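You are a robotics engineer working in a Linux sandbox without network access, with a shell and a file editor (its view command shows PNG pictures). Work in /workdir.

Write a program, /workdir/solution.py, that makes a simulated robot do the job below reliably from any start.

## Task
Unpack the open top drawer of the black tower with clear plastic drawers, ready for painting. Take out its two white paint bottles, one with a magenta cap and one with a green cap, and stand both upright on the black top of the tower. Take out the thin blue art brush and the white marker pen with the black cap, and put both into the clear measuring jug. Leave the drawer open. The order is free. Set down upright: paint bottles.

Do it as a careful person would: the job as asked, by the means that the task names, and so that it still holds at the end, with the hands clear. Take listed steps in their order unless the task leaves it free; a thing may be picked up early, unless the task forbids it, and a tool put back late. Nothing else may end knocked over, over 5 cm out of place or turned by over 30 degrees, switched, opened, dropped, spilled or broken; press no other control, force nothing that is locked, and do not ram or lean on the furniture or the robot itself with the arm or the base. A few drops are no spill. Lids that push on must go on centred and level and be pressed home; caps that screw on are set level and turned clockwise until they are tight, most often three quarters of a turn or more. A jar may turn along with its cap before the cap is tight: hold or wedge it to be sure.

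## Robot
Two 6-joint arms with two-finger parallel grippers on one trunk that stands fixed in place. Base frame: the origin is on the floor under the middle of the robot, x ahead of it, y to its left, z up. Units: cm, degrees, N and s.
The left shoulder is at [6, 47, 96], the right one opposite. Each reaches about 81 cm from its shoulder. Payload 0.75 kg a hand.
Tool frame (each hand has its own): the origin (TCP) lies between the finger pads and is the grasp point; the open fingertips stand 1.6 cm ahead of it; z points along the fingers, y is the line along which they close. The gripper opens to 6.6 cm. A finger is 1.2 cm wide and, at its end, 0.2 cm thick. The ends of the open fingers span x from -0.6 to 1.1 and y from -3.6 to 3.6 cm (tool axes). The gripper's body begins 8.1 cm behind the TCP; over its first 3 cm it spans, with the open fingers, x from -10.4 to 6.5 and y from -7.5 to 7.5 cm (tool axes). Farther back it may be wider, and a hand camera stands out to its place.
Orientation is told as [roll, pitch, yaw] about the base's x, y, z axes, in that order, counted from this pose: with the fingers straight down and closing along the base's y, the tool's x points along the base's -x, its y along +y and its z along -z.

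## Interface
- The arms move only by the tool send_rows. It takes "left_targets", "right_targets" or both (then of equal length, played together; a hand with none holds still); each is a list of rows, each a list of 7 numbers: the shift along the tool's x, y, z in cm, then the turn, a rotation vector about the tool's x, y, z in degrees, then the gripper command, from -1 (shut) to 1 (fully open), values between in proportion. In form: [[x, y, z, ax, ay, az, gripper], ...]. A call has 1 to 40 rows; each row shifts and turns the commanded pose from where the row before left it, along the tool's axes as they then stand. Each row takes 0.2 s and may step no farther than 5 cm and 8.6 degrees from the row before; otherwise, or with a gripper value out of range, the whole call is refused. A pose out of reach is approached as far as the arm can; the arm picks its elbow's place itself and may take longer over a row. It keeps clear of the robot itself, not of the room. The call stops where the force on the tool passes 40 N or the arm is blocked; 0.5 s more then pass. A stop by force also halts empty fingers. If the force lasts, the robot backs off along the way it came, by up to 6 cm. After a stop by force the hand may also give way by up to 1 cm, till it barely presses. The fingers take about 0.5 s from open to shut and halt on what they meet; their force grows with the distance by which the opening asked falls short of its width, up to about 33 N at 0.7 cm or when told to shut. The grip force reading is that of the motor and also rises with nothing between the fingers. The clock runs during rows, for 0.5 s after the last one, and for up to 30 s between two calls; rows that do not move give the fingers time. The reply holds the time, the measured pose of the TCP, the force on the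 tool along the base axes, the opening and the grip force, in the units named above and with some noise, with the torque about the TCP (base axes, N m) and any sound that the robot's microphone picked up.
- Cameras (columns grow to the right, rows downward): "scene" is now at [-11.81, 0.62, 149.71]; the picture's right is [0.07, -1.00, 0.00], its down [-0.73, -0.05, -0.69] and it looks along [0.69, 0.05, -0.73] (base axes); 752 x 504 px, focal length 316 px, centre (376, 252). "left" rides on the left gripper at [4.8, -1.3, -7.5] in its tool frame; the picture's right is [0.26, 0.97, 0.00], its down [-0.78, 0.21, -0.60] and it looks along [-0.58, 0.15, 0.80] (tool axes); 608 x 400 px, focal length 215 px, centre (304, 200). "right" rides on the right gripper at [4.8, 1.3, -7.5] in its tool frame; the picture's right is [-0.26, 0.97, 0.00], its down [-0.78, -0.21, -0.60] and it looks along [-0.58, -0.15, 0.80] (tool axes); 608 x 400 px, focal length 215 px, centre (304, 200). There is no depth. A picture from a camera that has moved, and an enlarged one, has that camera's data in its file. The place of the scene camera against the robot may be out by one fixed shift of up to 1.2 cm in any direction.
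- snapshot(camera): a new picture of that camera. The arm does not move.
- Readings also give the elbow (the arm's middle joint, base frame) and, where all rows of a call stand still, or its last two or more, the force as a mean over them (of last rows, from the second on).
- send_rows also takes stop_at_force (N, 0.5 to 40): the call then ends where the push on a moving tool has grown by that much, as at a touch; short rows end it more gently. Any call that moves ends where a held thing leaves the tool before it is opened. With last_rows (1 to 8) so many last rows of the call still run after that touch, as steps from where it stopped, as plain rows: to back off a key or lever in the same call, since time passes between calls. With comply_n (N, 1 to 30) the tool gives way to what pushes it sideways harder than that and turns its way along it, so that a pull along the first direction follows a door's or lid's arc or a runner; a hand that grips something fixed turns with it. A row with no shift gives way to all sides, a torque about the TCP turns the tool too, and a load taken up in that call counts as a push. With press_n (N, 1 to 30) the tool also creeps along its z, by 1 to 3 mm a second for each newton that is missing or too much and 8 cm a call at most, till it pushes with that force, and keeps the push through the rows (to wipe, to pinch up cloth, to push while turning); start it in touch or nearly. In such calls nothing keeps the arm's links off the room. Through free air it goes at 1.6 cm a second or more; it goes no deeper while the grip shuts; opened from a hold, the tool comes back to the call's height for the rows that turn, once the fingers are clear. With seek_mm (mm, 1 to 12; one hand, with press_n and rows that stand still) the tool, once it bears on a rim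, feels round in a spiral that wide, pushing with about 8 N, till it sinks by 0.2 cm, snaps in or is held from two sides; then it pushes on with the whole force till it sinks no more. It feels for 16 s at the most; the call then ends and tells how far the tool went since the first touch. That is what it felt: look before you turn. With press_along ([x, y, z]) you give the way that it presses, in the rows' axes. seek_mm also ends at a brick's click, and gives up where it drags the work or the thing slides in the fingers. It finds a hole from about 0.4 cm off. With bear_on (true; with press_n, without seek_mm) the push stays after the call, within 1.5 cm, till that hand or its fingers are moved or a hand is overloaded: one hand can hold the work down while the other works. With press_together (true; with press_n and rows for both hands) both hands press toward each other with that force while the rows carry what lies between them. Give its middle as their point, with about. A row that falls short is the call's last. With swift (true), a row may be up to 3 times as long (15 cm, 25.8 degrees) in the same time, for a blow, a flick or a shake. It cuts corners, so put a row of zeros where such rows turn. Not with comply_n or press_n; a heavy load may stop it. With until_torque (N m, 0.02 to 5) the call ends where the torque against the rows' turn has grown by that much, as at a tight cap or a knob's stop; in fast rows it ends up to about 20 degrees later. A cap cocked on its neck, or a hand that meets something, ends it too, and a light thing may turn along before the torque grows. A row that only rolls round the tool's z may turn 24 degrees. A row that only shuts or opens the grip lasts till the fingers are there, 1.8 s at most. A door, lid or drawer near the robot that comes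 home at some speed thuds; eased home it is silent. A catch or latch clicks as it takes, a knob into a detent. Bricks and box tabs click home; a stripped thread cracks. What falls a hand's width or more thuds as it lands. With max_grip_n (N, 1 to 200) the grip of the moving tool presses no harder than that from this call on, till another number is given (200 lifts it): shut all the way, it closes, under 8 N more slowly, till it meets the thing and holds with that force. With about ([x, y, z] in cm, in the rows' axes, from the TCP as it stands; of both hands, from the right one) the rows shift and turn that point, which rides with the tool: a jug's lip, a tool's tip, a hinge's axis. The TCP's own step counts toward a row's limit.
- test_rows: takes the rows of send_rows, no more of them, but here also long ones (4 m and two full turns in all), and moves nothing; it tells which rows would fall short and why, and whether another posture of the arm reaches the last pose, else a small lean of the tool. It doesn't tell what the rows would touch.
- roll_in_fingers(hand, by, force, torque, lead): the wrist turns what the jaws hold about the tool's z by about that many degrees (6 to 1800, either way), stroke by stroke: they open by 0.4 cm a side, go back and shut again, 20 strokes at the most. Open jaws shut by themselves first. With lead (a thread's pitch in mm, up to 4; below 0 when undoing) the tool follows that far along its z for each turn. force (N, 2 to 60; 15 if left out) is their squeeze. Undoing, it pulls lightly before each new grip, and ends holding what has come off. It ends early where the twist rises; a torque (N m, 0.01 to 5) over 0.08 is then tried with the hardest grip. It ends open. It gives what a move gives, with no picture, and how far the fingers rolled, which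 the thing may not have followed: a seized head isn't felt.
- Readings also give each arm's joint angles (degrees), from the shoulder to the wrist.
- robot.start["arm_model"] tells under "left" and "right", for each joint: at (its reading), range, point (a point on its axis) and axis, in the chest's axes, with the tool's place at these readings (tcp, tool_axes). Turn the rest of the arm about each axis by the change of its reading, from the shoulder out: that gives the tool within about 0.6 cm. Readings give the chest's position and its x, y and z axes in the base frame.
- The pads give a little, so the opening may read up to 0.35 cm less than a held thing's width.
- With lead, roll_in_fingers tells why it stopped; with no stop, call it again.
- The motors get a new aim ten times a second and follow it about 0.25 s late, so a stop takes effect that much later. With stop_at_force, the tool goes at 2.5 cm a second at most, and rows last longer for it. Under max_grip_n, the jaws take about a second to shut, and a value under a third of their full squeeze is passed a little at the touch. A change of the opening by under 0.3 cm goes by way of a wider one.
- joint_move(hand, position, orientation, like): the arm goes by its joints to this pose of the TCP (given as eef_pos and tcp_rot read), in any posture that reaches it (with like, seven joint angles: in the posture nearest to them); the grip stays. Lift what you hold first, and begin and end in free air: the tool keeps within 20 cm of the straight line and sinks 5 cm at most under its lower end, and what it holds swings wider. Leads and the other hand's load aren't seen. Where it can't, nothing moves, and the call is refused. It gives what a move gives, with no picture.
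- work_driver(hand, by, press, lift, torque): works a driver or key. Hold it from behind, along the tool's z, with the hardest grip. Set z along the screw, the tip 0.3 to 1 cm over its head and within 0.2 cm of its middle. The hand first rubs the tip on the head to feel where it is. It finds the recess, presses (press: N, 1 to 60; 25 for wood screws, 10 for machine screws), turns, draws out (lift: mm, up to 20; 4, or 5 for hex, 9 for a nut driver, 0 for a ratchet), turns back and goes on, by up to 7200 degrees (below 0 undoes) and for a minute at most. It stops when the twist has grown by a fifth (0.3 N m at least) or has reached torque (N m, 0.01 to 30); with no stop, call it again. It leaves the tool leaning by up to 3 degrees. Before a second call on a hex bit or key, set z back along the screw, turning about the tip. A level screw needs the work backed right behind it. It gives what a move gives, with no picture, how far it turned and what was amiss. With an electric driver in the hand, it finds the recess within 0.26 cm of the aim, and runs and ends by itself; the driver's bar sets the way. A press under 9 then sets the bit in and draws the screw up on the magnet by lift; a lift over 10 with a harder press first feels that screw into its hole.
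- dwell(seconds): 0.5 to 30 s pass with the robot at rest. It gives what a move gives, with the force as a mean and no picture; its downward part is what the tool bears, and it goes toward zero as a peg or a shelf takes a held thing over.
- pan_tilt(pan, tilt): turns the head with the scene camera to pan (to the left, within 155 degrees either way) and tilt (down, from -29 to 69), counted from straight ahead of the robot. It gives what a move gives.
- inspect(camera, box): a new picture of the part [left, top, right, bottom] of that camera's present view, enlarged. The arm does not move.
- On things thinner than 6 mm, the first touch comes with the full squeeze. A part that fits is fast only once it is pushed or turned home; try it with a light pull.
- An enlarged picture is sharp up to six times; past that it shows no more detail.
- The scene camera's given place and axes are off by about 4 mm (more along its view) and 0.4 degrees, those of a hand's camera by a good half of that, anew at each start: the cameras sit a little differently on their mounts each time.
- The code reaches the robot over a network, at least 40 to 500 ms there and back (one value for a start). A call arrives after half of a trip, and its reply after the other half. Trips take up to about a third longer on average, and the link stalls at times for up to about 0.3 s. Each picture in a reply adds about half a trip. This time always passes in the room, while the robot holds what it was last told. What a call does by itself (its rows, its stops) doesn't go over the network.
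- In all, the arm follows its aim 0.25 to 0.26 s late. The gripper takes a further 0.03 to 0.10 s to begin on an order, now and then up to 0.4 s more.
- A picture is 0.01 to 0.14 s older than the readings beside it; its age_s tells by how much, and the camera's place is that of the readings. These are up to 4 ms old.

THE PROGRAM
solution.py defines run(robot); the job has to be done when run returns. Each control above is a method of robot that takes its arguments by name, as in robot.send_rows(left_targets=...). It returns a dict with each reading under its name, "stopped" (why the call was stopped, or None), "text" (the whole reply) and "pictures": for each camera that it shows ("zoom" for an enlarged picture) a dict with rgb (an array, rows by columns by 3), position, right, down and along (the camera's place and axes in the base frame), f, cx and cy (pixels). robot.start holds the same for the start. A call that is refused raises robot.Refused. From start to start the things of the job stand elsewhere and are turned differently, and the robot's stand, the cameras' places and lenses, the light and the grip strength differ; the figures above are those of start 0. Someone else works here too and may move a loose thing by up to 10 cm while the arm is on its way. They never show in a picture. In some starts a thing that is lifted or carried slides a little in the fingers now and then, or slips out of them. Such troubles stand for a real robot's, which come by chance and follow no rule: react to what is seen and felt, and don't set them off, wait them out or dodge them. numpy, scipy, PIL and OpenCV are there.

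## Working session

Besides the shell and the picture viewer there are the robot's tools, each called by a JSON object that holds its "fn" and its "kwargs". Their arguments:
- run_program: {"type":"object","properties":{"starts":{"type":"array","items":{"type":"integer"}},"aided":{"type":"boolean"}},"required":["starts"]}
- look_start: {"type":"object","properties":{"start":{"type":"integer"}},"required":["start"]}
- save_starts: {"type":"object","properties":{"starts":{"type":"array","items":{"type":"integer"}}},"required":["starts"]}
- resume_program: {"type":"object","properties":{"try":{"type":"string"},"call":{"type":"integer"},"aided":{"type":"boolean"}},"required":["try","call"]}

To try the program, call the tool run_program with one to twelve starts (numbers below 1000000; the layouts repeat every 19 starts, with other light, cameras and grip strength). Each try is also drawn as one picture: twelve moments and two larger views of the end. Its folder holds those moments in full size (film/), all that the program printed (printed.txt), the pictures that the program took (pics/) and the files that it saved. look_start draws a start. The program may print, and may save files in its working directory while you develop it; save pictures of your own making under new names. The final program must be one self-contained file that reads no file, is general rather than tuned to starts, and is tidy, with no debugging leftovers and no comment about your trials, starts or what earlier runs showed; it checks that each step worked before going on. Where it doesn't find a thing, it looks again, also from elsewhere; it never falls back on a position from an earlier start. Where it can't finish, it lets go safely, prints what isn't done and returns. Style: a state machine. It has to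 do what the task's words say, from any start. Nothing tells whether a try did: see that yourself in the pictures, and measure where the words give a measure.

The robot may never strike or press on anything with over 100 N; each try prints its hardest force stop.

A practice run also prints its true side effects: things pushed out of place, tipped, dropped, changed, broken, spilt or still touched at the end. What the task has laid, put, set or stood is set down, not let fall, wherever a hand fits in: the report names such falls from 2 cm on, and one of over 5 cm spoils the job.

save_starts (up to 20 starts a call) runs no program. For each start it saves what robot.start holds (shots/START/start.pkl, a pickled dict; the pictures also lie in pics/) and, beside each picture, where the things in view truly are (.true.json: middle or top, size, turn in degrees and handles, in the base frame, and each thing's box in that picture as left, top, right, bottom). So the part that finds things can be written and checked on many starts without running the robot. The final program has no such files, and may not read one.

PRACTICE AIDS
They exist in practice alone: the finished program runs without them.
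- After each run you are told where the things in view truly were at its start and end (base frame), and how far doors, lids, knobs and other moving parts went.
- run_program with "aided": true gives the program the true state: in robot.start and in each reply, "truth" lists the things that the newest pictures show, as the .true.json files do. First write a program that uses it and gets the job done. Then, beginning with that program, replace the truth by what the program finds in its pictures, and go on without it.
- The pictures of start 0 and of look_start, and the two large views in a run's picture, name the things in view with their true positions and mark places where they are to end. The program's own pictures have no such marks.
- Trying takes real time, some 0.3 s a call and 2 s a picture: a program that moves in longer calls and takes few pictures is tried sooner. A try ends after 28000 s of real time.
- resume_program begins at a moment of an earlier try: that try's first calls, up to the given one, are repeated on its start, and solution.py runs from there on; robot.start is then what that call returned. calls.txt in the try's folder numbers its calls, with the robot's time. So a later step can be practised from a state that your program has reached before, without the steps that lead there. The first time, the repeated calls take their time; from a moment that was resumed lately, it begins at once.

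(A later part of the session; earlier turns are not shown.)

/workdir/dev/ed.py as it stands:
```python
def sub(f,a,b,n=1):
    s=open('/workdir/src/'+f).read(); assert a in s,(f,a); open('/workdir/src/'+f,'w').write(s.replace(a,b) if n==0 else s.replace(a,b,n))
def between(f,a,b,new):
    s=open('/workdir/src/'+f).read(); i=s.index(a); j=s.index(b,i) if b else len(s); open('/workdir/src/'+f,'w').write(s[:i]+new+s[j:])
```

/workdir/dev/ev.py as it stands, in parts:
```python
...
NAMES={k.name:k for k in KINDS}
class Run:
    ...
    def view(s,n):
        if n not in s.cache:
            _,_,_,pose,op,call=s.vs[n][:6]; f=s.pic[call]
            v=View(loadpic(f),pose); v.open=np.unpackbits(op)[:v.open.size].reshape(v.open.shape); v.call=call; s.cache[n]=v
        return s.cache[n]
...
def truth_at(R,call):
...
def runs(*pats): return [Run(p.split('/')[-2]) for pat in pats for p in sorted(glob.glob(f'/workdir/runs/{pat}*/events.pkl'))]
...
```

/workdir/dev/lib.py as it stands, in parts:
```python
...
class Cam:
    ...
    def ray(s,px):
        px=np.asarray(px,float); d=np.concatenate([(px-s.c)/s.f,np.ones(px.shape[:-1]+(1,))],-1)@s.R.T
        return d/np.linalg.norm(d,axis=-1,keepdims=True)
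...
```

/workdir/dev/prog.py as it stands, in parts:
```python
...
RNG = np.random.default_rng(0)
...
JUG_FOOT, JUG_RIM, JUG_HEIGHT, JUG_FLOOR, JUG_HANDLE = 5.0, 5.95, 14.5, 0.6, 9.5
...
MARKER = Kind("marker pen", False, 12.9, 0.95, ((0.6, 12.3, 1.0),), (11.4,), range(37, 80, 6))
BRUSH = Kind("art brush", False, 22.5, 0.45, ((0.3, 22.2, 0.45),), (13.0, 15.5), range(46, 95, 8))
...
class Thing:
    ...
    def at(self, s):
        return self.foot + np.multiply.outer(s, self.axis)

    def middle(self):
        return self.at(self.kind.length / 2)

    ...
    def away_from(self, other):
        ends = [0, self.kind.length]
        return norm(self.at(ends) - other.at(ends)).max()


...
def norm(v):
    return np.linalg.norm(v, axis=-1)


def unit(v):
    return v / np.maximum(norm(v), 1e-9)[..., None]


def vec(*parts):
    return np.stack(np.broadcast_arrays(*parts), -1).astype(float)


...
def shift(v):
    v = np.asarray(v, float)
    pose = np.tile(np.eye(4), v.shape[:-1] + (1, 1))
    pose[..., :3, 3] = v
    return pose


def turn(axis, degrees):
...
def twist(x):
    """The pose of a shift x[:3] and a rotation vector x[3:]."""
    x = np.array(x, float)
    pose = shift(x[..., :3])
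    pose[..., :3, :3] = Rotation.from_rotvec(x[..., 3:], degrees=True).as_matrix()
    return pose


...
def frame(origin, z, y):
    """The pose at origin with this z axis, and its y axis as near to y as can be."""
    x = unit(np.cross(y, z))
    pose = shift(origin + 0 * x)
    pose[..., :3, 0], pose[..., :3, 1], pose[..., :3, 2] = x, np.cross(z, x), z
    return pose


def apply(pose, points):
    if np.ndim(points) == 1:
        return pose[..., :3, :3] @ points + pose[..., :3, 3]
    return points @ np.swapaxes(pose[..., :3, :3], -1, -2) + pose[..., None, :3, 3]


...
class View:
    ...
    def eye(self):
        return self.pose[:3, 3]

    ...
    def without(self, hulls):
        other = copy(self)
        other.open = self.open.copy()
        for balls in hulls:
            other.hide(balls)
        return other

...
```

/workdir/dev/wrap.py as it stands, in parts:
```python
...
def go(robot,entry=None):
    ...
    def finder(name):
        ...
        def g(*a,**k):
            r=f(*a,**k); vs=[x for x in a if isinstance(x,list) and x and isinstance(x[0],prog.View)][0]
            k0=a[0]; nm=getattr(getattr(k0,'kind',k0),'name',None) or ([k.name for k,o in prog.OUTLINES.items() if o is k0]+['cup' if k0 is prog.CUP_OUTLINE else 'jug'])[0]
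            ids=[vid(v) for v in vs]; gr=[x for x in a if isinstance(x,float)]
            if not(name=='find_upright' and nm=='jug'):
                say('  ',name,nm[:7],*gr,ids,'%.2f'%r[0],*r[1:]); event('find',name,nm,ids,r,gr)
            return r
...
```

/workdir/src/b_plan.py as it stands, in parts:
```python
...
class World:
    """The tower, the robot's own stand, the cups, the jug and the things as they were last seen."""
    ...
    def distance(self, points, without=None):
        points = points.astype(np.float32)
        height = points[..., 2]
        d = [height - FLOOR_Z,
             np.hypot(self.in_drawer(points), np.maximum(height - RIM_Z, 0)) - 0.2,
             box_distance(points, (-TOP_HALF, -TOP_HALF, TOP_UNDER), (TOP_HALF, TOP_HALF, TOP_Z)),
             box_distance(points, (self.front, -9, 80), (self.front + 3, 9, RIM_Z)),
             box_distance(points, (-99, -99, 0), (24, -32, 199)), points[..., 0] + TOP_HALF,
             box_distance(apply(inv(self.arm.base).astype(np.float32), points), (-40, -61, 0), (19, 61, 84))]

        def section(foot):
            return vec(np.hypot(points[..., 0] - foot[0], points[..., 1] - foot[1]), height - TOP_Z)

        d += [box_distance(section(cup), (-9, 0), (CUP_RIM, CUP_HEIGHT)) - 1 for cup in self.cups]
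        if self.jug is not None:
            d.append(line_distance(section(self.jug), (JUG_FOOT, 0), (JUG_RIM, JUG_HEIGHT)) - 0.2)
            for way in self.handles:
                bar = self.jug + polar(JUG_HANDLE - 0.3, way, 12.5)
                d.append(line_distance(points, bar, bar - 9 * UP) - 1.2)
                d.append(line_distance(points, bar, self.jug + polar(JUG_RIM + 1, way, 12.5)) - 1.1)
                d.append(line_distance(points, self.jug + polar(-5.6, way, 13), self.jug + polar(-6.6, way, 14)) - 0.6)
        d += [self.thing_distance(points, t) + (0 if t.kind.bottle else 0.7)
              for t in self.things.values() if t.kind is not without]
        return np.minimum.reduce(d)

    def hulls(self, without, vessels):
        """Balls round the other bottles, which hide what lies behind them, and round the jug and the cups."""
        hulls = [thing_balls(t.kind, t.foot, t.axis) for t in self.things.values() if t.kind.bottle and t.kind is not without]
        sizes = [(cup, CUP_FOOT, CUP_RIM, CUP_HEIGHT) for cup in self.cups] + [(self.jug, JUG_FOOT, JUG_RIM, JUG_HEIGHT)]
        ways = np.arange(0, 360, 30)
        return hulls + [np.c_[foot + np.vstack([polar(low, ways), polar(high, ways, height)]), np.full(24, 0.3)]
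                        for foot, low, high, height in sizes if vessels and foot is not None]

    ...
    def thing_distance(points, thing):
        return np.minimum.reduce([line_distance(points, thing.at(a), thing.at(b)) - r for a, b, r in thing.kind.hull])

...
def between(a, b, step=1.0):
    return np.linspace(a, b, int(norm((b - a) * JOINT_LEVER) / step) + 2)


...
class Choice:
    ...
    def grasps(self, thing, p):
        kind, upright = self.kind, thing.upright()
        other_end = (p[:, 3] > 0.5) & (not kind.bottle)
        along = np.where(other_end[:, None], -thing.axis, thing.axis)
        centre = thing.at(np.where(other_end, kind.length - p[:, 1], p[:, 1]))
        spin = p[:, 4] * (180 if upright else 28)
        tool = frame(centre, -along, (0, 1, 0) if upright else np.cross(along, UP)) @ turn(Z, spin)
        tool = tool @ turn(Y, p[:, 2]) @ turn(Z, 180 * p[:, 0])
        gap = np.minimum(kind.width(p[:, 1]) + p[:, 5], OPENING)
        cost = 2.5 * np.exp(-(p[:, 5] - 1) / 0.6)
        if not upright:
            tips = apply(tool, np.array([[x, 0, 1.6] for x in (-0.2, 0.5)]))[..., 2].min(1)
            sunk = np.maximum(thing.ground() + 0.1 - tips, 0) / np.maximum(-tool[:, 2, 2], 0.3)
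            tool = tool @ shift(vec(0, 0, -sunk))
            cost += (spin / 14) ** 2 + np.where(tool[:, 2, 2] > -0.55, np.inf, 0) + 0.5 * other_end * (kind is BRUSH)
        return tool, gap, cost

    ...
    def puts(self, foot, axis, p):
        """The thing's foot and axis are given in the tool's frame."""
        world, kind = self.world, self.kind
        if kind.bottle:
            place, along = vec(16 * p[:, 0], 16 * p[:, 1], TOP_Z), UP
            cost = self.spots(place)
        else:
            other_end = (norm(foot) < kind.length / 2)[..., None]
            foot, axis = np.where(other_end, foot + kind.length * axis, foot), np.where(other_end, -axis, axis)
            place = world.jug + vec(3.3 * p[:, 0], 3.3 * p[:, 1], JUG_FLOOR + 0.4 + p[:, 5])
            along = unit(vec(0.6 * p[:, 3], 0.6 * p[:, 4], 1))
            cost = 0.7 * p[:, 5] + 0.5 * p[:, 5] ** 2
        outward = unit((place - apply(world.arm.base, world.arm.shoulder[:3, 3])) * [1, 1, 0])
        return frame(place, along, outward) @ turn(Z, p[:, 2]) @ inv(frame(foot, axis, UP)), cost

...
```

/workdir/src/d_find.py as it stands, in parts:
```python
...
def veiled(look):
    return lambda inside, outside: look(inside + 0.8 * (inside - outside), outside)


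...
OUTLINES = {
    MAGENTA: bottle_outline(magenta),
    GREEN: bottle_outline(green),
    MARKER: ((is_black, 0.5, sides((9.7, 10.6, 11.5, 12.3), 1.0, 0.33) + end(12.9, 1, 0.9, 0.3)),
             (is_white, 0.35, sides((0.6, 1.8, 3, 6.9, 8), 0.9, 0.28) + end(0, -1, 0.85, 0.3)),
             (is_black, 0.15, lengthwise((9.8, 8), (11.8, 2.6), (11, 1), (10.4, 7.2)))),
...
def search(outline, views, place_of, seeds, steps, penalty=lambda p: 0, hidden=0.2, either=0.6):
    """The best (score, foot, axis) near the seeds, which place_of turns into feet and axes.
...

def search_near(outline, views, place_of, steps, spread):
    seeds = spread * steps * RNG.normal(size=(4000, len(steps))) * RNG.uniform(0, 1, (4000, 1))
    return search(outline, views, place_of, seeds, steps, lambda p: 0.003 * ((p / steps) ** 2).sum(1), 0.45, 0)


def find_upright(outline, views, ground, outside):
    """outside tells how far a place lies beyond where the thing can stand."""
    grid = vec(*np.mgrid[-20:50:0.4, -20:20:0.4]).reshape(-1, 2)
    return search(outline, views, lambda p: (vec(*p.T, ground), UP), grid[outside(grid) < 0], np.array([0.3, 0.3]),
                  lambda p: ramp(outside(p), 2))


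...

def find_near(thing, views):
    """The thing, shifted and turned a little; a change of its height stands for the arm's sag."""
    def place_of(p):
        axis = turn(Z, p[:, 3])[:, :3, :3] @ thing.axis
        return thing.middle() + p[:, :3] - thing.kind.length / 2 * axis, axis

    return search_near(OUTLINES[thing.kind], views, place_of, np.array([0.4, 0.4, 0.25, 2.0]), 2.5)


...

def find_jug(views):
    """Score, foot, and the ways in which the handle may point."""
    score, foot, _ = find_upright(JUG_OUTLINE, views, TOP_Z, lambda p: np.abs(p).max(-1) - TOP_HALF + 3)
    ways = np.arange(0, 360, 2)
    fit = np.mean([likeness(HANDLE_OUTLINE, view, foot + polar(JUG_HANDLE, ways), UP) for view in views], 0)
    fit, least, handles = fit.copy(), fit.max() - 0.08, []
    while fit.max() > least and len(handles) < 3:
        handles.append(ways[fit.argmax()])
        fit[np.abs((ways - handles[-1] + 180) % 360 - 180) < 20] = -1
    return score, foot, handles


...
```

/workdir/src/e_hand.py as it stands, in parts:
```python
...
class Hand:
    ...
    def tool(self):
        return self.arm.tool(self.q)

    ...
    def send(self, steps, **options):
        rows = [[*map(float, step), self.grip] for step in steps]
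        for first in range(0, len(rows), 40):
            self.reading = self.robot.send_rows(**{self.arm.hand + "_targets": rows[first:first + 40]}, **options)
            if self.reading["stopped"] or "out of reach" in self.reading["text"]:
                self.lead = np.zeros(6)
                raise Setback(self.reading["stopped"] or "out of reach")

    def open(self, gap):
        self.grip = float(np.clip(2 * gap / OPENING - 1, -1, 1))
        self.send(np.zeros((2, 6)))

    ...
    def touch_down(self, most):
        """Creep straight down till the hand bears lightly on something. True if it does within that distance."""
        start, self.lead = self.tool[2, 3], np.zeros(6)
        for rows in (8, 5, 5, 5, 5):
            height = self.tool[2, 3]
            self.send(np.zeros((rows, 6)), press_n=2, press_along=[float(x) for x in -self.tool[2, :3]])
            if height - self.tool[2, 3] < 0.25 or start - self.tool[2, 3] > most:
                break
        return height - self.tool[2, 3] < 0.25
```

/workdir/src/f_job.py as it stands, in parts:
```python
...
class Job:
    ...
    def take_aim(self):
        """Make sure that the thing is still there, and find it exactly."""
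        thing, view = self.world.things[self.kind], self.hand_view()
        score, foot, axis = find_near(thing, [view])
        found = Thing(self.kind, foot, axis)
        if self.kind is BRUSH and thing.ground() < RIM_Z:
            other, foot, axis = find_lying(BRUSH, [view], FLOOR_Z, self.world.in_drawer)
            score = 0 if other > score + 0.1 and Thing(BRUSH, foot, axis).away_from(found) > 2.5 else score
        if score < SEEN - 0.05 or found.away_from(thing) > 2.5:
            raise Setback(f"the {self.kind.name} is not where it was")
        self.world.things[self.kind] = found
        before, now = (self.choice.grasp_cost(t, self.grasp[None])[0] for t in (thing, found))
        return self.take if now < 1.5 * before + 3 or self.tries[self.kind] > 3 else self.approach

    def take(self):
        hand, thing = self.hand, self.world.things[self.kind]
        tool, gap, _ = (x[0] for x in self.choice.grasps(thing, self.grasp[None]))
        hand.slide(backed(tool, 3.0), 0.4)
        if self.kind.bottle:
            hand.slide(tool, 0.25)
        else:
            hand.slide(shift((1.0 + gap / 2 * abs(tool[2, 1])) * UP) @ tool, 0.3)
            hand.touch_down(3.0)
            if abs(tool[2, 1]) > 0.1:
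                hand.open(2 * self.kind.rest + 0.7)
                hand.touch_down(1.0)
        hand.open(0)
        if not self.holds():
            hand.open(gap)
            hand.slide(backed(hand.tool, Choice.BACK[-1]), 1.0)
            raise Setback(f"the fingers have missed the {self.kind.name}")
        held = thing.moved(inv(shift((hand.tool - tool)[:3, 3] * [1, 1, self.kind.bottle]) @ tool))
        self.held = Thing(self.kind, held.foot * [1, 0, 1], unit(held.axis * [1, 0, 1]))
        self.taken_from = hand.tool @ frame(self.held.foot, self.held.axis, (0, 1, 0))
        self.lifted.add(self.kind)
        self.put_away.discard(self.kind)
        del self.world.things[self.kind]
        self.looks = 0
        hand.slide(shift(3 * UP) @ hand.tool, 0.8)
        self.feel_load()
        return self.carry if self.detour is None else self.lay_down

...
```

```bash
cd /workdir/dev; cp -r ../src ../src_v2; python3 - <<'EOF'
from ed import *
between('d_find.py','def search_near','def find_upright','''def search_near(outline, views, place_of, steps):
    """The parameters are mostly within a few steps of zero, but any one of them may be far off."""
    count = 6000
    seeds = 2.5 * RNG.normal(size=(count, len(steps))) * RNG.uniform(0, 1, (count, 1))
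    seeds[::2] = 0.3 * seeds[::2] + np.eye(len(steps))[RNG.integers(len(steps), size=count // 2)] * RNG.uniform(-16, 16, (count // 2, 1))
    return search(outline, views, place_of, seeds * steps, steps, lambda p: 0.035 * np.log1p((p / steps) ** 2 / 12).sum(1), 0.45, 0)


''')
between('d_find.py','def find_near','def find_jug','''def find_near(thing, view):
    """The thing, shifted and turned a little; the view tells little about a shift along its ray."""
    axes = frame(np.zeros(3), unit(thing.middle() - view.eye), thing.axis)

    def place_of(p):
        axis = turn(Z, p[:, 3])[:, :3, :3] @ thing.axis
        return thing.middle() + apply(axes, p[:, :3]) - thing.kind.length / 2 * axis, axis

    return search_near(OUTLINES[thing.kind], [view], place_of, np.array([0.4, 0.25, 0.1, 2.0]))


def find_held(held, tool, views):
    """The held thing, slid and swung between the pads."""
    pinch = held.at(-held.foot @ held.axis)

    def place_of(p):
        pose = tool @ shift(pinch) @ twist(p) @ shift(-pinch)
        return apply(pose, held.foot), pose[:, :3, :3] @ held.axis

    return search_near(OUTLINES[held.kind], views, place_of, np.array([0.3, 0.1, 0.3, 0.8, 3.5, 0.8]))


def find_in_jug(kind, views, jug):
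    """A stick that stands or leans in the jug, either end down."""
    def within(p, radius):
        return p * np.minimum(radius / np.maximum(norm(p), 0.1), 1)[:, None]

    def place_of(p):
        low, high = within(p[:, :2], JUG_FOOT - 0.6), within(p[:, 2:4], JUG_RIM - 0.7)
        rise = np.minimum(np.sqrt(kind.length ** 2 - norm(high - low) ** 2), JUG_HEIGHT - JUG_FLOOR)
        low, axis, other_end = vec(*low.T, JUG_FLOOR + 0.3), unit(vec(*(high - low).T, rise)), p[:, 4:] > 0
        return jug + np.where(other_end, low + kind.length * axis, low), np.where(other_end, -axis, axis)

    outline = [(veiled(look), weight, pairs) for look, weight, pairs in OUTLINES[kind]]
    return search(outline, views, place_of, RNG.uniform(-5, 5, (20000, 5)), np.array([0.6, 0.6, 0.6, 0.6, 0.01]), either=0.2)


''')
sub('f_job.py','find_near(thing, [view])','find_near(thing, view)')
between('e_hand.py','        for rows in (8, 5','\n\n\n# ---' if '\n\n\n# ---' in open('/workdir/src/e_hand.py').read() else None,'''        for _ in range(10):
            height = self.tool[2, 3]
            self.send(np.zeros((6, 6)), press_n=4, press_along=[float(x) for x in -self.tool[2, :3]])
            if height - self.tool[2, 3] < 0.12 or start - self.tool[2, 3] > most:
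                break
        return height - self.tool[2, 3] < 0.12


''')
sub('f_job.py','''            if abs(tool[2, 1]) > 0.1:
                hand.open(2 * self.kind.rest + 0.7)
                hand.touch_down(1.0)
''','''            for play in (0.8, 0.15):        # where one finger is lower, it leaves the ground as they close
                if (hand.gap - 2 * self.kind.rest - play) * abs(tool[2, 1]) > 0.4 * self.kind.rest:
                    hand.open(2 * self.kind.rest + play)
                    hand.touch_down(1.0)
''')
sub('b_plan.py','''            cost += (spin / 14) ** 2 + np.where(tool[:, 2, 2] > -0.55, np.inf, 0) + 0.5 * other_end * (kind is BRUSH)
''','''            cost += np.where(tool[:, 2, 2] > -0.55, np.inf, 0)
            cost += (spin / 11) ** 2 + 2.5 * other_end if kind is BRUSH else (spin / 14) ** 2
''')
sub('b_plan.py','''            cost = 0.7 * p[:, 5] + 0.5 * p[:, 5] ** 2
''','''            topples = 1 - np.exp(-(norm(along[:, :2]) / 0.18) ** 2)       # a marker left standing is in the brush's way
            cost = 0.7 * p[:, 5] + 0.5 * p[:, 5] ** 2 + 5 * (1 - topples) * (kind is MARKER)
''')
sub('b_plan.py','''        d += [self.thing_distance(points, t) + (0 if t.kind.bottle else 0.7)
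              for t in self.things.values() if t.kind is not without]
''','''        for thing in self.things.values():
            if thing.kind is not without:
                harmless = not thing.kind.bottle and abs(thing.axis[2]) < 0.1
                d.append(self.thing_distance(points, thing) + (0.7 if harmless else 0))
''')
EOF
python3 build.py; tail -12 ../src/e_hand.py; python3 - <<'EOF'
s=open('/workdir/dev/wrap.py').read()
s=s.replace("vs=[x for x in a if isinstance(x,list) and x and isinstance(x[0],prog.View)][0]","vs=([x for x in a if isinstance(x,list) and x and isinstance(x[0],prog.View)]+[[a[-1]]])[0]")
open('/workdir/dev/wrap.py','w').write(s)
EOF
cat > t_re.py <<'EOF'
"re-run find_near / find_held / find_in_jug on logged views, against the truth"
from ev import *
np.set_printoptions(precision=1,suppress=True,linewidth=170)
what=sys.argv[1]; res={}
for R in runs(*sys.argv[2:]):
    for i,e in enumerate(R.ev):
        if e[1]!='find' or e[2]!=what: continue
        k=NAMES[e[3]]; vs=[R.view(n) for n in e[4]]; T=truth_at(R,e[0])[0].get(k)
        st=[s for s in R.ev[:i] if s[1]=='state'][-1]; nx=[s for s in R.ev[i:] if s[1]=='state'][0]
        if T is None or T.n<e[0]-1: continue
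        if what=='find_near': r=find_near(Thing(k,*st[4][k.name]),vs[0])
        elif what=='find_held': r=find_held(Thing(k,*st[7]),nx[8],vs)
        else:
            if T.middle()[2]<88: continue
            w=World(None,47.2); w.things={NAMES[n]:Thing(NAMES[n],*x) for n,x in nx[4].items()}
            r=find_in_jug(k,[v.without(w.hulls(None,False)) for v in vs],nx[5])
        def err(r):
            f=Thing(k,r[1],r[2])
            if k is BRUSH and what!='find_near': return norm(f.middle()-T.middle()-0)
            if what=='find_near' and k.bottle: return norm(f.at(14.3)-T.at(14.3))
            return f.away_from(T) if T.sure else norm(f.middle()-T.middle())
        res.setdefault(k.name[:3] if not k.bottle else 'bot',[]).append((e[5][0],err(e[5]),r[0],err(r),R.start,e[0]))
for k,x in res.items():
    x=np.array(x); ok=x[:,0]>.3; print(k,len(x),'old err rms %.2f max %.1f'%(np.sqrt((x[ok,1]**2).mean()),x[ok,1].max()),'new rms %.2f max %.1f'%(np.sqrt((x[ok,3]**2).mean()),x[ok,3].max()),'low scores',np.sort(x[:,2])[:6].round(2).tolist())
    for r in x[np.argsort(-x[:,3])[:4]]: print('    old %.2f %.1f new %.2f %.1f start %d call %d'%tuple(r))
EOF
export OMP_NUM_THREADS=1; (python3 t_re.py find_held 012 011 > /tmp/a.txt 2>&1 & python3 t_re.py find_near 012 011; python3 t_re.py find_in_jug 012 011; wait; cat /tmp/a.txt)
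```

```text
1459 lines

    def touch_down(self, most):
        """Creep straight down till the hand bears lightly on something. True if it does within that distance."""
        start, self.lead = self.tool[2, 3], np.zeros(6)
        for _ in range(10):
            height = self.tool[2, 3]
            self.send(np.zeros((6, 6)), press_n=4, press_along=[float(x) for x in -self.tool[2, :3]])
            if height - self.tool[2, 3] < 0.12 or start - self.tool[2, 3] > most:
                break
        return height - self.tool[2, 3] < 0.12


bot 31 old err rms 0.56 max 1.8 new rms 0.44 max 1.5 low scores [0.45, 0.57, 0.58, 0.6, 0.6, 0.65]
    old 0.67 1.8 new 0.67 1.5 start 5 call 7
    old 0.60 0.4 new 0.60 0.8 start 7 call 14
    old 0.74 0.8 new 0.75 0.7 start 6 call 7
    old 0.69 0.7 new 0.69 0.6 start 5 call 16
mar 15 old err rms 0.95 max 2.1 new rms 0.51 max 1.7 low scores [0.72, 0.74, 0.76, 0.77, 0.78, 0.8]
    old 0.79 2.1 new 0.76 1.7 start 20 call 107
    old 0.78 1.2 new 0.72 0.6 start 5 call 68
    old 0.93 0.5 new 0.93 0.5 start 20 call 83
    old 0.84 0.2 new 0.84 0.3 start 15 call 67
art 16 old err rms 0.72 max 1.3 new rms 0.69 max 1.4 low scores [0.3, 0.67, 0.76, 0.77, 0.78, 0.81]
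    old 0.03 7.2 new 0.30 4.0 start 11 call 113
    old 0.98 1.3 new 0.98 1.4 start 6 call 86
    old 0.98 1.1 new 0.98 0.9 start 13 call 94
    old 0.77 0.8 new 0.77 0.8 start 12 call 100
mar 36 old err rms 5.91 max 22.3 new rms 6.02 max 25.6 low scores [0.24, 0.25, 0.28, 0.29, 0.49, 0.51]
    old 0.25 26.8 new 0.24 26.5 start 16 call 133
    old 0.34 20.3 new 0.28 25.6 start 16 call 140
    old 0.33 22.3 new 0.29 22.4 start 16 call 144
    old 0.26 21.6 new 0.25 21.0 start 16 call 136
art 20 old err rms 1.78 max 5.9 new rms 1.08 max 2.7 low scores [0.16, 0.17, 0.17, 0.26, 0.5, 0.53]
    old 0.28 26.4 new 0.26 24.7 start 16 call 136
    old 0.22 24.4 new 0.17 24.1 start 16 call 140
    old 0.21 24.0 new 0.17 24.1 start 16 call 133
    old 0.21 24.4 new 0.16 23.7 start 16 call 144
bot 58 old err rms 0.81 max 3.1 new rms 0.76 max 2.0 low scores [0.48, 0.5, 0.5, 0.5, 0.51, 0.51]
    old 0.54 2.0 new 0.54 2.0 start 5 call 51
    old 0.52 3.1 new 0.52 1.8 start 6 call 18
    old 0.56 0.7 new 0.54 1.3 start 9 call 48
    old 0.51 1.3 new 0.51 1.3 start 20 call 61
mar 43 old err rms 0.86 max 1.8 new rms 1.18 max 4.2 low scores [0.4, 0.41, 0.47, 0.47, 0.48, 0.48]
    old 0.39 1.3 new 0.40 4.2 start 5 call 83
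    old 0.57 1.0 new 0.58 2.9 start 5 call 79
    old 0.44 1.1 new 0.41 2.2 start 11 call 81
    old 0.47 1.2 new 0.47 1.9 start 10 call 82
art 42 old err rms 0.81 max 2.8 new rms 0.58 max 1.1 low scores [0.41, 0.46, 0.47, 0.48, 0.5, 0.52]
    old 0.71 0.3 new 0.70 1.1 start 17 call 118
    old 0.32 2.8 new 0.41 1.0 start 16 call 124
    old 0.55 1.0 new 0.55 1.0 start 14 call 110
    old 0.68 1.0 new 0.68 0.9 start 12 call 118
```

```bash
cd /workdir; ls; ls src dev; wc -l src/*; cat solution.py
```

```text
dev
pics
runs
shots
solution.py
src
src_v1
src_v2
start0
tools_sum.py
v
dev:
__pycache__
ba.npy
ba.py
ba2.py
build.py
dv.py
ed.py
edges.py
ev.py
lg.py
lib.py
o2.py
ov.py
prof.py
prog.py
sol_wrap.py
t1.py
t2.py
t_cal.py
t_cal2.py
t_cap.py
t_cup.py
t_det.py
t_fol.py
t_force.py
t_held.py
t_jug.py
t_near.py
t_near_what.py
t_out.py
t_p1.py
t_path.py
t_plan.py
t_re.py
t_sur.py
t_touch.py
t_tower.py
tr.sh
tru.py
wrap.py

src:
a_base.py
b_plan.py
c_view.py
d_find.py
e_hand.py
f_job.py
  225 src/a_base.py
  364 src/b_plan.py
  197 src/c_view.py
  267 src/d_find.py
   70 src/e_hand.py
  336 src/f_job.py
 1459 total
import sys
sys.path.insert(0,'/workdir/dev')
import wrap
def run(robot):
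    wrap.go(robot)
```

```bash
cd /workdir; cat src/f_job*
```

```text
# ---------------------------------------------------------------- the job

JUG_SEEN, SEEN, SURE, TRIES = 0.42, 0.48, 0.62, 7


class Job:
    """The state machine: each state is a method that returns the next one."""

    def __init__(self, robot):
        self.robot, self.world = robot, None
        self.lifted, self.put_away, self.done, self.tries = set(), set(), set(), dict.fromkeys(KINDS, 0)
        self.misses, self.outlooks = 0, []
        self.kind = self.held = None

    def run(self):
        state = self.locate
        for _ in range(400):
            try:
                state = state()
            except (Setback, self.robot.Refused) as trouble:
                print(f"{state.__name__}: {trouble}")
                state = self.recover if self.world else None
            if state is None:
                break
        left = [kind.name for kind in KINDS if kind not in self.done]
        print("Not done: " + ", ".join(left) if left else "All four things are in their places.")

    # ---- looking

    def zoom(self, camera, whole, points):
        """A picture of the part of the camera's view that holds these points."""
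        size, pixels = np.array(whole.rgb.shape[1::-1]), whole.project(points)
        low, high = np.clip(pixels.min(0) - 8, 0, size), np.clip(pixels.max(0) + 8, 0, size)
        part = size * np.clip(((high - low) / size).max(), 0.2, 1)
        low = np.clip((low + high - part) / 2, 0, size - part)
        return self.robot.inspect(camera=camera, box=[int(x) for x in (*low, *(low + part))])["pictures"]["zoom"]

    def scene_view(self, low=FLOOR_Z):
        front = self.world.front if low < TOP_Z else 30
        corners = [(x, y, z) for x, z in ((-20, TOP_Z), (0, 112), (22, 112), (front, RIM_Z), (front, low)) for y in (-20, 20)]
        picture = self.zoom("scene", self.scene, np.array(corners, float))
        view = View(picture, self.scene.pose)
        view.hide_arm(*self.arm.links(self.hand.q), self.hand.gap)
        return view

    def hand_view(self, points=None):
        """A picture of the hand camera, enlarged round these points; it also corrects the arm's errors."""
        arm, q = self.arm, self.hand.q
        if points is None:
            picture = self.robot.snapshot(camera=arm.hand)["pictures"][arm.hand]
        else:
            picture = self.zoom(arm.hand, self.lens, apply(inv(self.hand.tool), points))
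        return self.calibrated(picture, q)

    def calibrated(self, picture, q):
        arm = self.arm
        mount = inv(arm.chain(q)[1]) @ camera_pose(picture)
        view = View(picture, arm.tool(q) @ mount)
        view.hide_fingers(arm.tool(q), self.hand.gap)
        arm.doubt = arm.doubt + np.diag(np.repeat([0, 0, 0.1, 0.3, 0.05, 0.3], 3) ** 2)
        calibrate(arm, view, q, mount, self.world.front)
        return view

    def see_jug(self, views):
        score, foot, handles = find_jug([view.without(self.world.hulls(None, False)) for view in views])
        if score > JUG_SEEN:
            moved = self.world.jug is None or norm(foot - self.world.jug) > 1.5
            self.world.jug = foot
            if moved or self.held is None:
                self.world.handles = handles
        return score > JUG_SEEN

    def see(self, kind, views):
        """Where the thing is, or None, and whether that is where it belongs."""
        world, outline = self.world, OUTLINES[kind]
        on_top = [view.without(world.hulls(kind, True)) for view in views]
        views = [view.without(world.hulls(kind, False)) for view in views]
        doubt = SURE - SEEN if kind in self.put_away else 0
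        places = [(-doubt, False, find_lying(kind, views, FLOOR_Z, world.in_drawer))]
        if kind.bottle:
            places.append((0.15 - doubt, False, find_upright(outline, views, FLOOR_Z, world.in_drawer)))
        if kind in self.lifted:
            places.append((SEEN - SURE, False, find_lying(kind, on_top, TOP_Z, world.on_top)))
            if kind.bottle:
                places.append((0.15, True, find_upright(outline, views, TOP_Z, world.on_top)))
            elif world.jug is not None:
                places.append((doubt, True, find_in_jug(kind, views, world.jug)))
        bonus, home, (score, foot, axis) = max(places, key=lambda place: place[0] + place[2][0])
        return (Thing(kind, foot, axis), home) if score + min(bonus, 0) > SEEN else (None, False)

    def spots(self, places):
        """The cost of standing a bottle there: near the edge, near other things, or in the way to the jug."""
        cells = np.round((places[..., :2] + 19) * 2).astype(int)
        cost = 2 * np.exp((np.abs(places[..., :2]).max(-1) - 15) / 1.2) + risk(self.bare[cells[..., 0], cells[..., 1]] - 2.6)
        shoulder = apply(self.arm.base, self.arm.shoulder[:3, 3])
        return cost + 3 * np.exp(-(line_distance(places[..., :2], self.world.jug[:2], shoulder[:2]) / 7) ** 2)

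    # ---- moving

    def way_to(self, goal):
        if np.isfinite(goal).all():
            for size in (900, 2500):
                path = plan_path(self.world, self.hand.q, goal, self.hand.gap, self.held, size)
                if path is not None:
                    return even(path, 200)
        raise Setback("no clear way")

    def travel(self, path):
        """Follow the path, the slower the nearer it comes to anything."""
        held = self.held
        room = self.world.clearance(path, self.hand.gap, held and thing_balls(held.kind, held.foot, held.axis), held and held.kind)
        rows = np.r_[0, np.cumsum(norm(np.diff(path, axis=0) * JOINT_LEVER) / np.clip(0.7 * room[1:], 0.9, 2.2 if held else 3))]
        self.hand.follow(path[np.searchsorted(rows, np.linspace(0, rows[-1], int(rows[-1]) + 2)).clip(max=len(path) - 1)])
        self.feel_load()

    def go_to_outlook(self):
        self.outlooks.append(best_outlook(self.world, self.lens, self.scene, self.hand.q, self.outlooks))
        self.travel(self.way_to(self.outlooks[-1]))

    def feel_load(self):
        if self.held and not self.holds():
            raise Setback(f"the {self.kind.name} has left the fingers")

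    def holds(self):
        width = self.kind.width(self.grasp[1])
        return 0.6 * width - 0.3 < self.hand.gap < width + 0.7

    def let_go(self):
        hand = self.hand
        self.world.things[self.kind], self.held = self.held.moved(hand.tool), None
        hand.open(hand.gap + (2.6 if self.kind.bottle else 1.5))
        hand.send(np.zeros((2, 6)))
        hand.slide(backed(hand.tool, Choice.BACK[-1]), 1.0)

    # ---- states

    def locate(self):
        """Find the tower, and take the arm that is nearer to its drawer."""
        picture, pans = self.robot.start["pictures"]["scene"], [0, -40, 40, -20, 20]
        score, base = find_tower(picture)
        while score < 15:
            if not pans:
                raise Setback("the tower is not in sight")
            self.robot.pan_tilt(pan=pans.pop(0), tilt=48)
            picture = self.robot.snapshot(camera="scene")["pictures"]["scene"]
            score, base = find_tower(picture)
        self.scene = View(picture, base @ camera_pose(picture))
        close = View(self.zoom("scene", self.scene, tower_edges(self.scene.eye, OPEN_FRONT)[:12].reshape(-1, 3)), self.scene.pose)
        front = find_front(close, OPEN_FRONT)
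        x = fit_edges(close, close.segments(), front, view_doubt(close, [0.8, 0.8, 0.6, 0.4, 0.4, 0.4]))[1]
        self.scene.pose = self.scene.pose @ twist(x)
        base = self.scene.pose @ inv(camera_pose(picture))
        self.arm = min((Arm(side, base) for side in ("left", "right")),
                       key=lambda arm: norm(apply(base @ arm.shoulder, np.zeros(3)) - [20, 0, TOP_Z]))
        self.hand, self.world = Hand(self.robot, self.arm), World(self.arm, front)
        close.pose = self.scene.pose
        if self.see_jug([close]):
            self.world.cups = find_cups([close], self.world.jug)
        picture = self.robot.start["pictures"][self.arm.hand]
        self.lens = View(picture, inv(self.arm.chain(self.hand.q)[1]) @ camera_pose(picture))
        self.lens.hide_fingers(np.eye(4), OPENING)
        return self.learn_arm

    def learn_arm(self):
        """Look at the tower from unlike postures, which shows the errors of the arm's readings."""
        for _ in range(3):
            self.go_to_outlook()
            self.hand_view()
        self.outlooks = []
        return self.survey

    def survey(self):
        """Look at everything from above the drawer, and choose what comes next."""
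        world = self.world
        self.go_to_outlook()
        if self.hand.gap < OPENING - 0.3:
            self.hand.open(OPENING)
        views = [self.hand_view(np.vstack([SIGHTS, SIGHTS[SIGHTS[:, 2] == TOP_Z] + 20 * UP])), self.scene_view()]
        world.front = find_front(views[1], world.front)
        missing = set() if self.see_jug(views) else {"jug"}
        if not self.lifted and not missing:
            world.cups = find_cups(views, world.jug)
        self.bare = bare_top(views)
        for kind in KINDS:
            thing, home = self.see(kind, views)
            if thing is None:
                missing.add(kind)
            else:
                world.things[kind] = thing
                (self.done.add if home else self.done.discard)(kind)
        waiting = [kind for kind in KINDS if kind not in self.done and self.tries[kind] < TRIES]
        ready = [kind for kind in waiting if kind not in missing and world.jug is not None]
        if waiting and (waiting[0] in missing or "jug" in missing) and len(self.outlooks) < 4:
            return self.survey
        self.outlooks = []
        if not ready:
            return None
        self.kind = ready[0]
        return self.approach

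    def approach(self):
        """Choose a grasp and go to just before it."""
        self.tries[self.kind] += 1
        self.choice, thing = Choice(self.world, self.kind, self.spots), self.world.things[self.kind]
        self.grasp, cost = self.choice.best_grasp(thing)
        self.detour = None
        if cost > 13 and not thing.upright():
            first, motion, whole = self.choice.best_detour(thing)
            if whole + 4 < cost:
                self.grasp, self.detour, cost = first, motion, whole
        if cost > 60:
            raise Setback("no grasp with room for the hand")
        tool, gap, _ = (x[0] for x in self.choice.grasps(thing, self.grasp[None]))
        self.hand.open(gap)
        self.travel(self.way_to(self.arm.solve(backed(tool, Choice.BACK[-1]))))
        return self.take_aim

    def take_aim(self):
        """Make sure that the thing is still there, and find it exactly."""
        thing, view = self.world.things[self.kind], self.hand_view()
        score, foot, axis = find_near(thing, view)
        found = Thing(self.kind, foot, axis)
        if self.kind is BRUSH and thing.ground() < RIM_Z:
            other, foot, axis = find_lying(BRUSH, [view], FLOOR_Z, self.world.in_drawer)
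            score = 0 if other > score + 0.1 and Thing(BRUSH, foot, axis).away_from(found) > 2.5 else score
        if score < SEEN - 0.05 or found.away_from(thing) > 2.5:
            raise Setback(f"the {self.kind.name} is not where it was")
        self.world.things[self.kind] = found
        before, now = (self.choice.grasp_cost(t, self.grasp[None])[0] for t in (thing, found))
        return self.take if now < 1.5 * before + 3 or self.tries[self.kind] > 3 else self.approach

    def take(self):
        hand, thing = self.hand, self.world.things[self.kind]
        tool, gap, _ = (x[0] for x in self.choice.grasps(thing, self.grasp[None]))
        hand.slide(backed(tool, 3.0), 0.4)
        if self.kind.bottle:
            hand.slide(tool, 0.25)
        else:
            hand.slide(shift((1.0 + gap / 2 * abs(tool[2, 1])) * UP) @ tool, 0.3)
            hand.touch_down(3.0)
            for play in (0.8, 0.15):        # where one finger is lower, it leaves the ground as they close
                if (hand.gap - 2 * self.kind.rest - play) * abs(tool[2, 1]) > 0.4 * self.kind.rest:
                    hand.open(2 * self.kind.rest + play)
                    hand.touch_down(1.0)
        hand.open(0)
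        if not self.holds():
            hand.open(gap)
            hand.slide(backed(hand.tool, Choice.BACK[-1]), 1.0)
            raise Setback(f"the fingers have missed the {self.kind.name}")
        held = thing.moved(inv(shift((hand.tool - tool)[:3, 3] * [1, 1, self.kind.bottle]) @ tool))
        self.held = Thing(self.kind, held.foot * [1, 0, 1], unit(held.axis * [1, 0, 1]))
        self.taken_from = hand.tool @ frame(self.held.foot, self.held.axis, (0, 1, 0))
        self.lifted.add(self.kind)
        self.put_away.discard(self.kind)
        del self.world.things[self.kind]
        self.looks = 0
        hand.slide(shift(3 * UP) @ hand.tool, 0.8)
        self.feel_load()
        return self.carry if self.detour is None else self.lay_down

    def put_pose(self):
        return self.choice.puts(self.held.foot, self.held.axis, self.put[None])[0][0]

    def carry(self):
        """Bring the thing over its place, with halts for a look before the top and before the jug's mouth."""
        self.put, cost = self.choice.best_put(self.held, self.hand.q)
        if cost > 45 or self.looks > 8:
            return self.lay_down
        path = self.way_to(self.arm.solve(shift(3.5 * UP) @ self.put_pose()))
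        ends = apply(self.arm.tool(path), self.held.at(np.array([0, self.kind.length])))
        halts = [((ends[..., 2].min(1) > TOP_Z) & (self.world.on_top(ends).min(1) < 4)).argmax()]
        if not self.kind.bottle:
            halts.append((norm((ends - self.world.jug - JUG_HEIGHT * UP) * [1, 1, 2]).min(1) < 8).argmax())
        halts = [i for i in halts if norm(ends[i] - ends[0]).max() > 6]
        self.arrived = not halts
        self.travel(path[:min(halts, default=len(path)) + 1])
        return self.check_load

    def check_load(self):
        """See how the thing sits in the fingers, and where the jug and the other bottle are now."""
        world, planned = self.world, self.put_pose()
        views = [self.hand_view(), self.scene_view(TOP_Z)]
        score, foot, axis = find_held(self.held, self.hand.tool, views)
        if score > SEEN:
            self.held = Thing(self.kind, foot, axis).moved(inv(self.hand.tool))
        load = self.held.moved(self.hand.tool)
        views = [view.without([thing_balls(self.kind, load.foot, load.axis)]) for view in views]
        self.see_jug(views)
        for kind in self.done & {MAGENTA, GREEN}:
            score, foot, axis = find_upright(OUTLINES[kind], views, TOP_Z, world.on_top)
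            if score > SURE:
                world.things[kind] = Thing(kind, foot, axis)
        self.looks += 1
        change = untwist(inv(planned) @ self.put_pose())
        cost = self.choice.put_cost(self.held.foot, self.held.axis, self.put[None])[0]
        steady = norm(change[:3]) < 2.5 and norm(change[3:]) < 12 and cost < 15 + 4 * self.looks
        return self.set_down if self.arrived and steady else self.carry

    def set_down(self):
        hand, tool = self.hand, self.put_pose()
        hand.slide(shift(2.5 * UP) @ tool, 0.8)
        self.feel_load()
        if not self.kind.bottle:
            hand.slide(tool, 0.5, 0.5)
        elif not hand.touch_down(5.0):
            raise Setback("the bottle has not met the top")
        self.feel_load()
        self.put_away.add(self.kind)
        self.let_go()
        return self.survey

    def lay_down(self):
        """Set the thing down where it came from, or else where it can be taken with a better grasp."""
        place = self.taken_from if self.detour is None else self.detour @ self.taken_from
        tool = place @ inv(frame(self.held.foot, self.held.axis, (0, 1, 0)))
        self.travel(self.way_to(self.arm.solve(shift(3 * UP) @ tool)))
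        self.hand.slide(shift(1.2 * UP) @ tool, 0.4)
        return self.release

    def release(self):
        self.hand.touch_down(6.0)
        self.let_go()
        return self.survey

    def recover(self):
        """After a setback: go on with what is still held, or else look again."""
        self.misses += 1
        if self.held is not None and self.holds():
            self.looks, self.detour = self.looks + 1, None
            return self.carry if self.looks < 14 else self.release if self.looks < 17 else None
        self.held = None
        return self.survey if self.misses < 30 else None


def run(robot):
    Job(robot).run()
```

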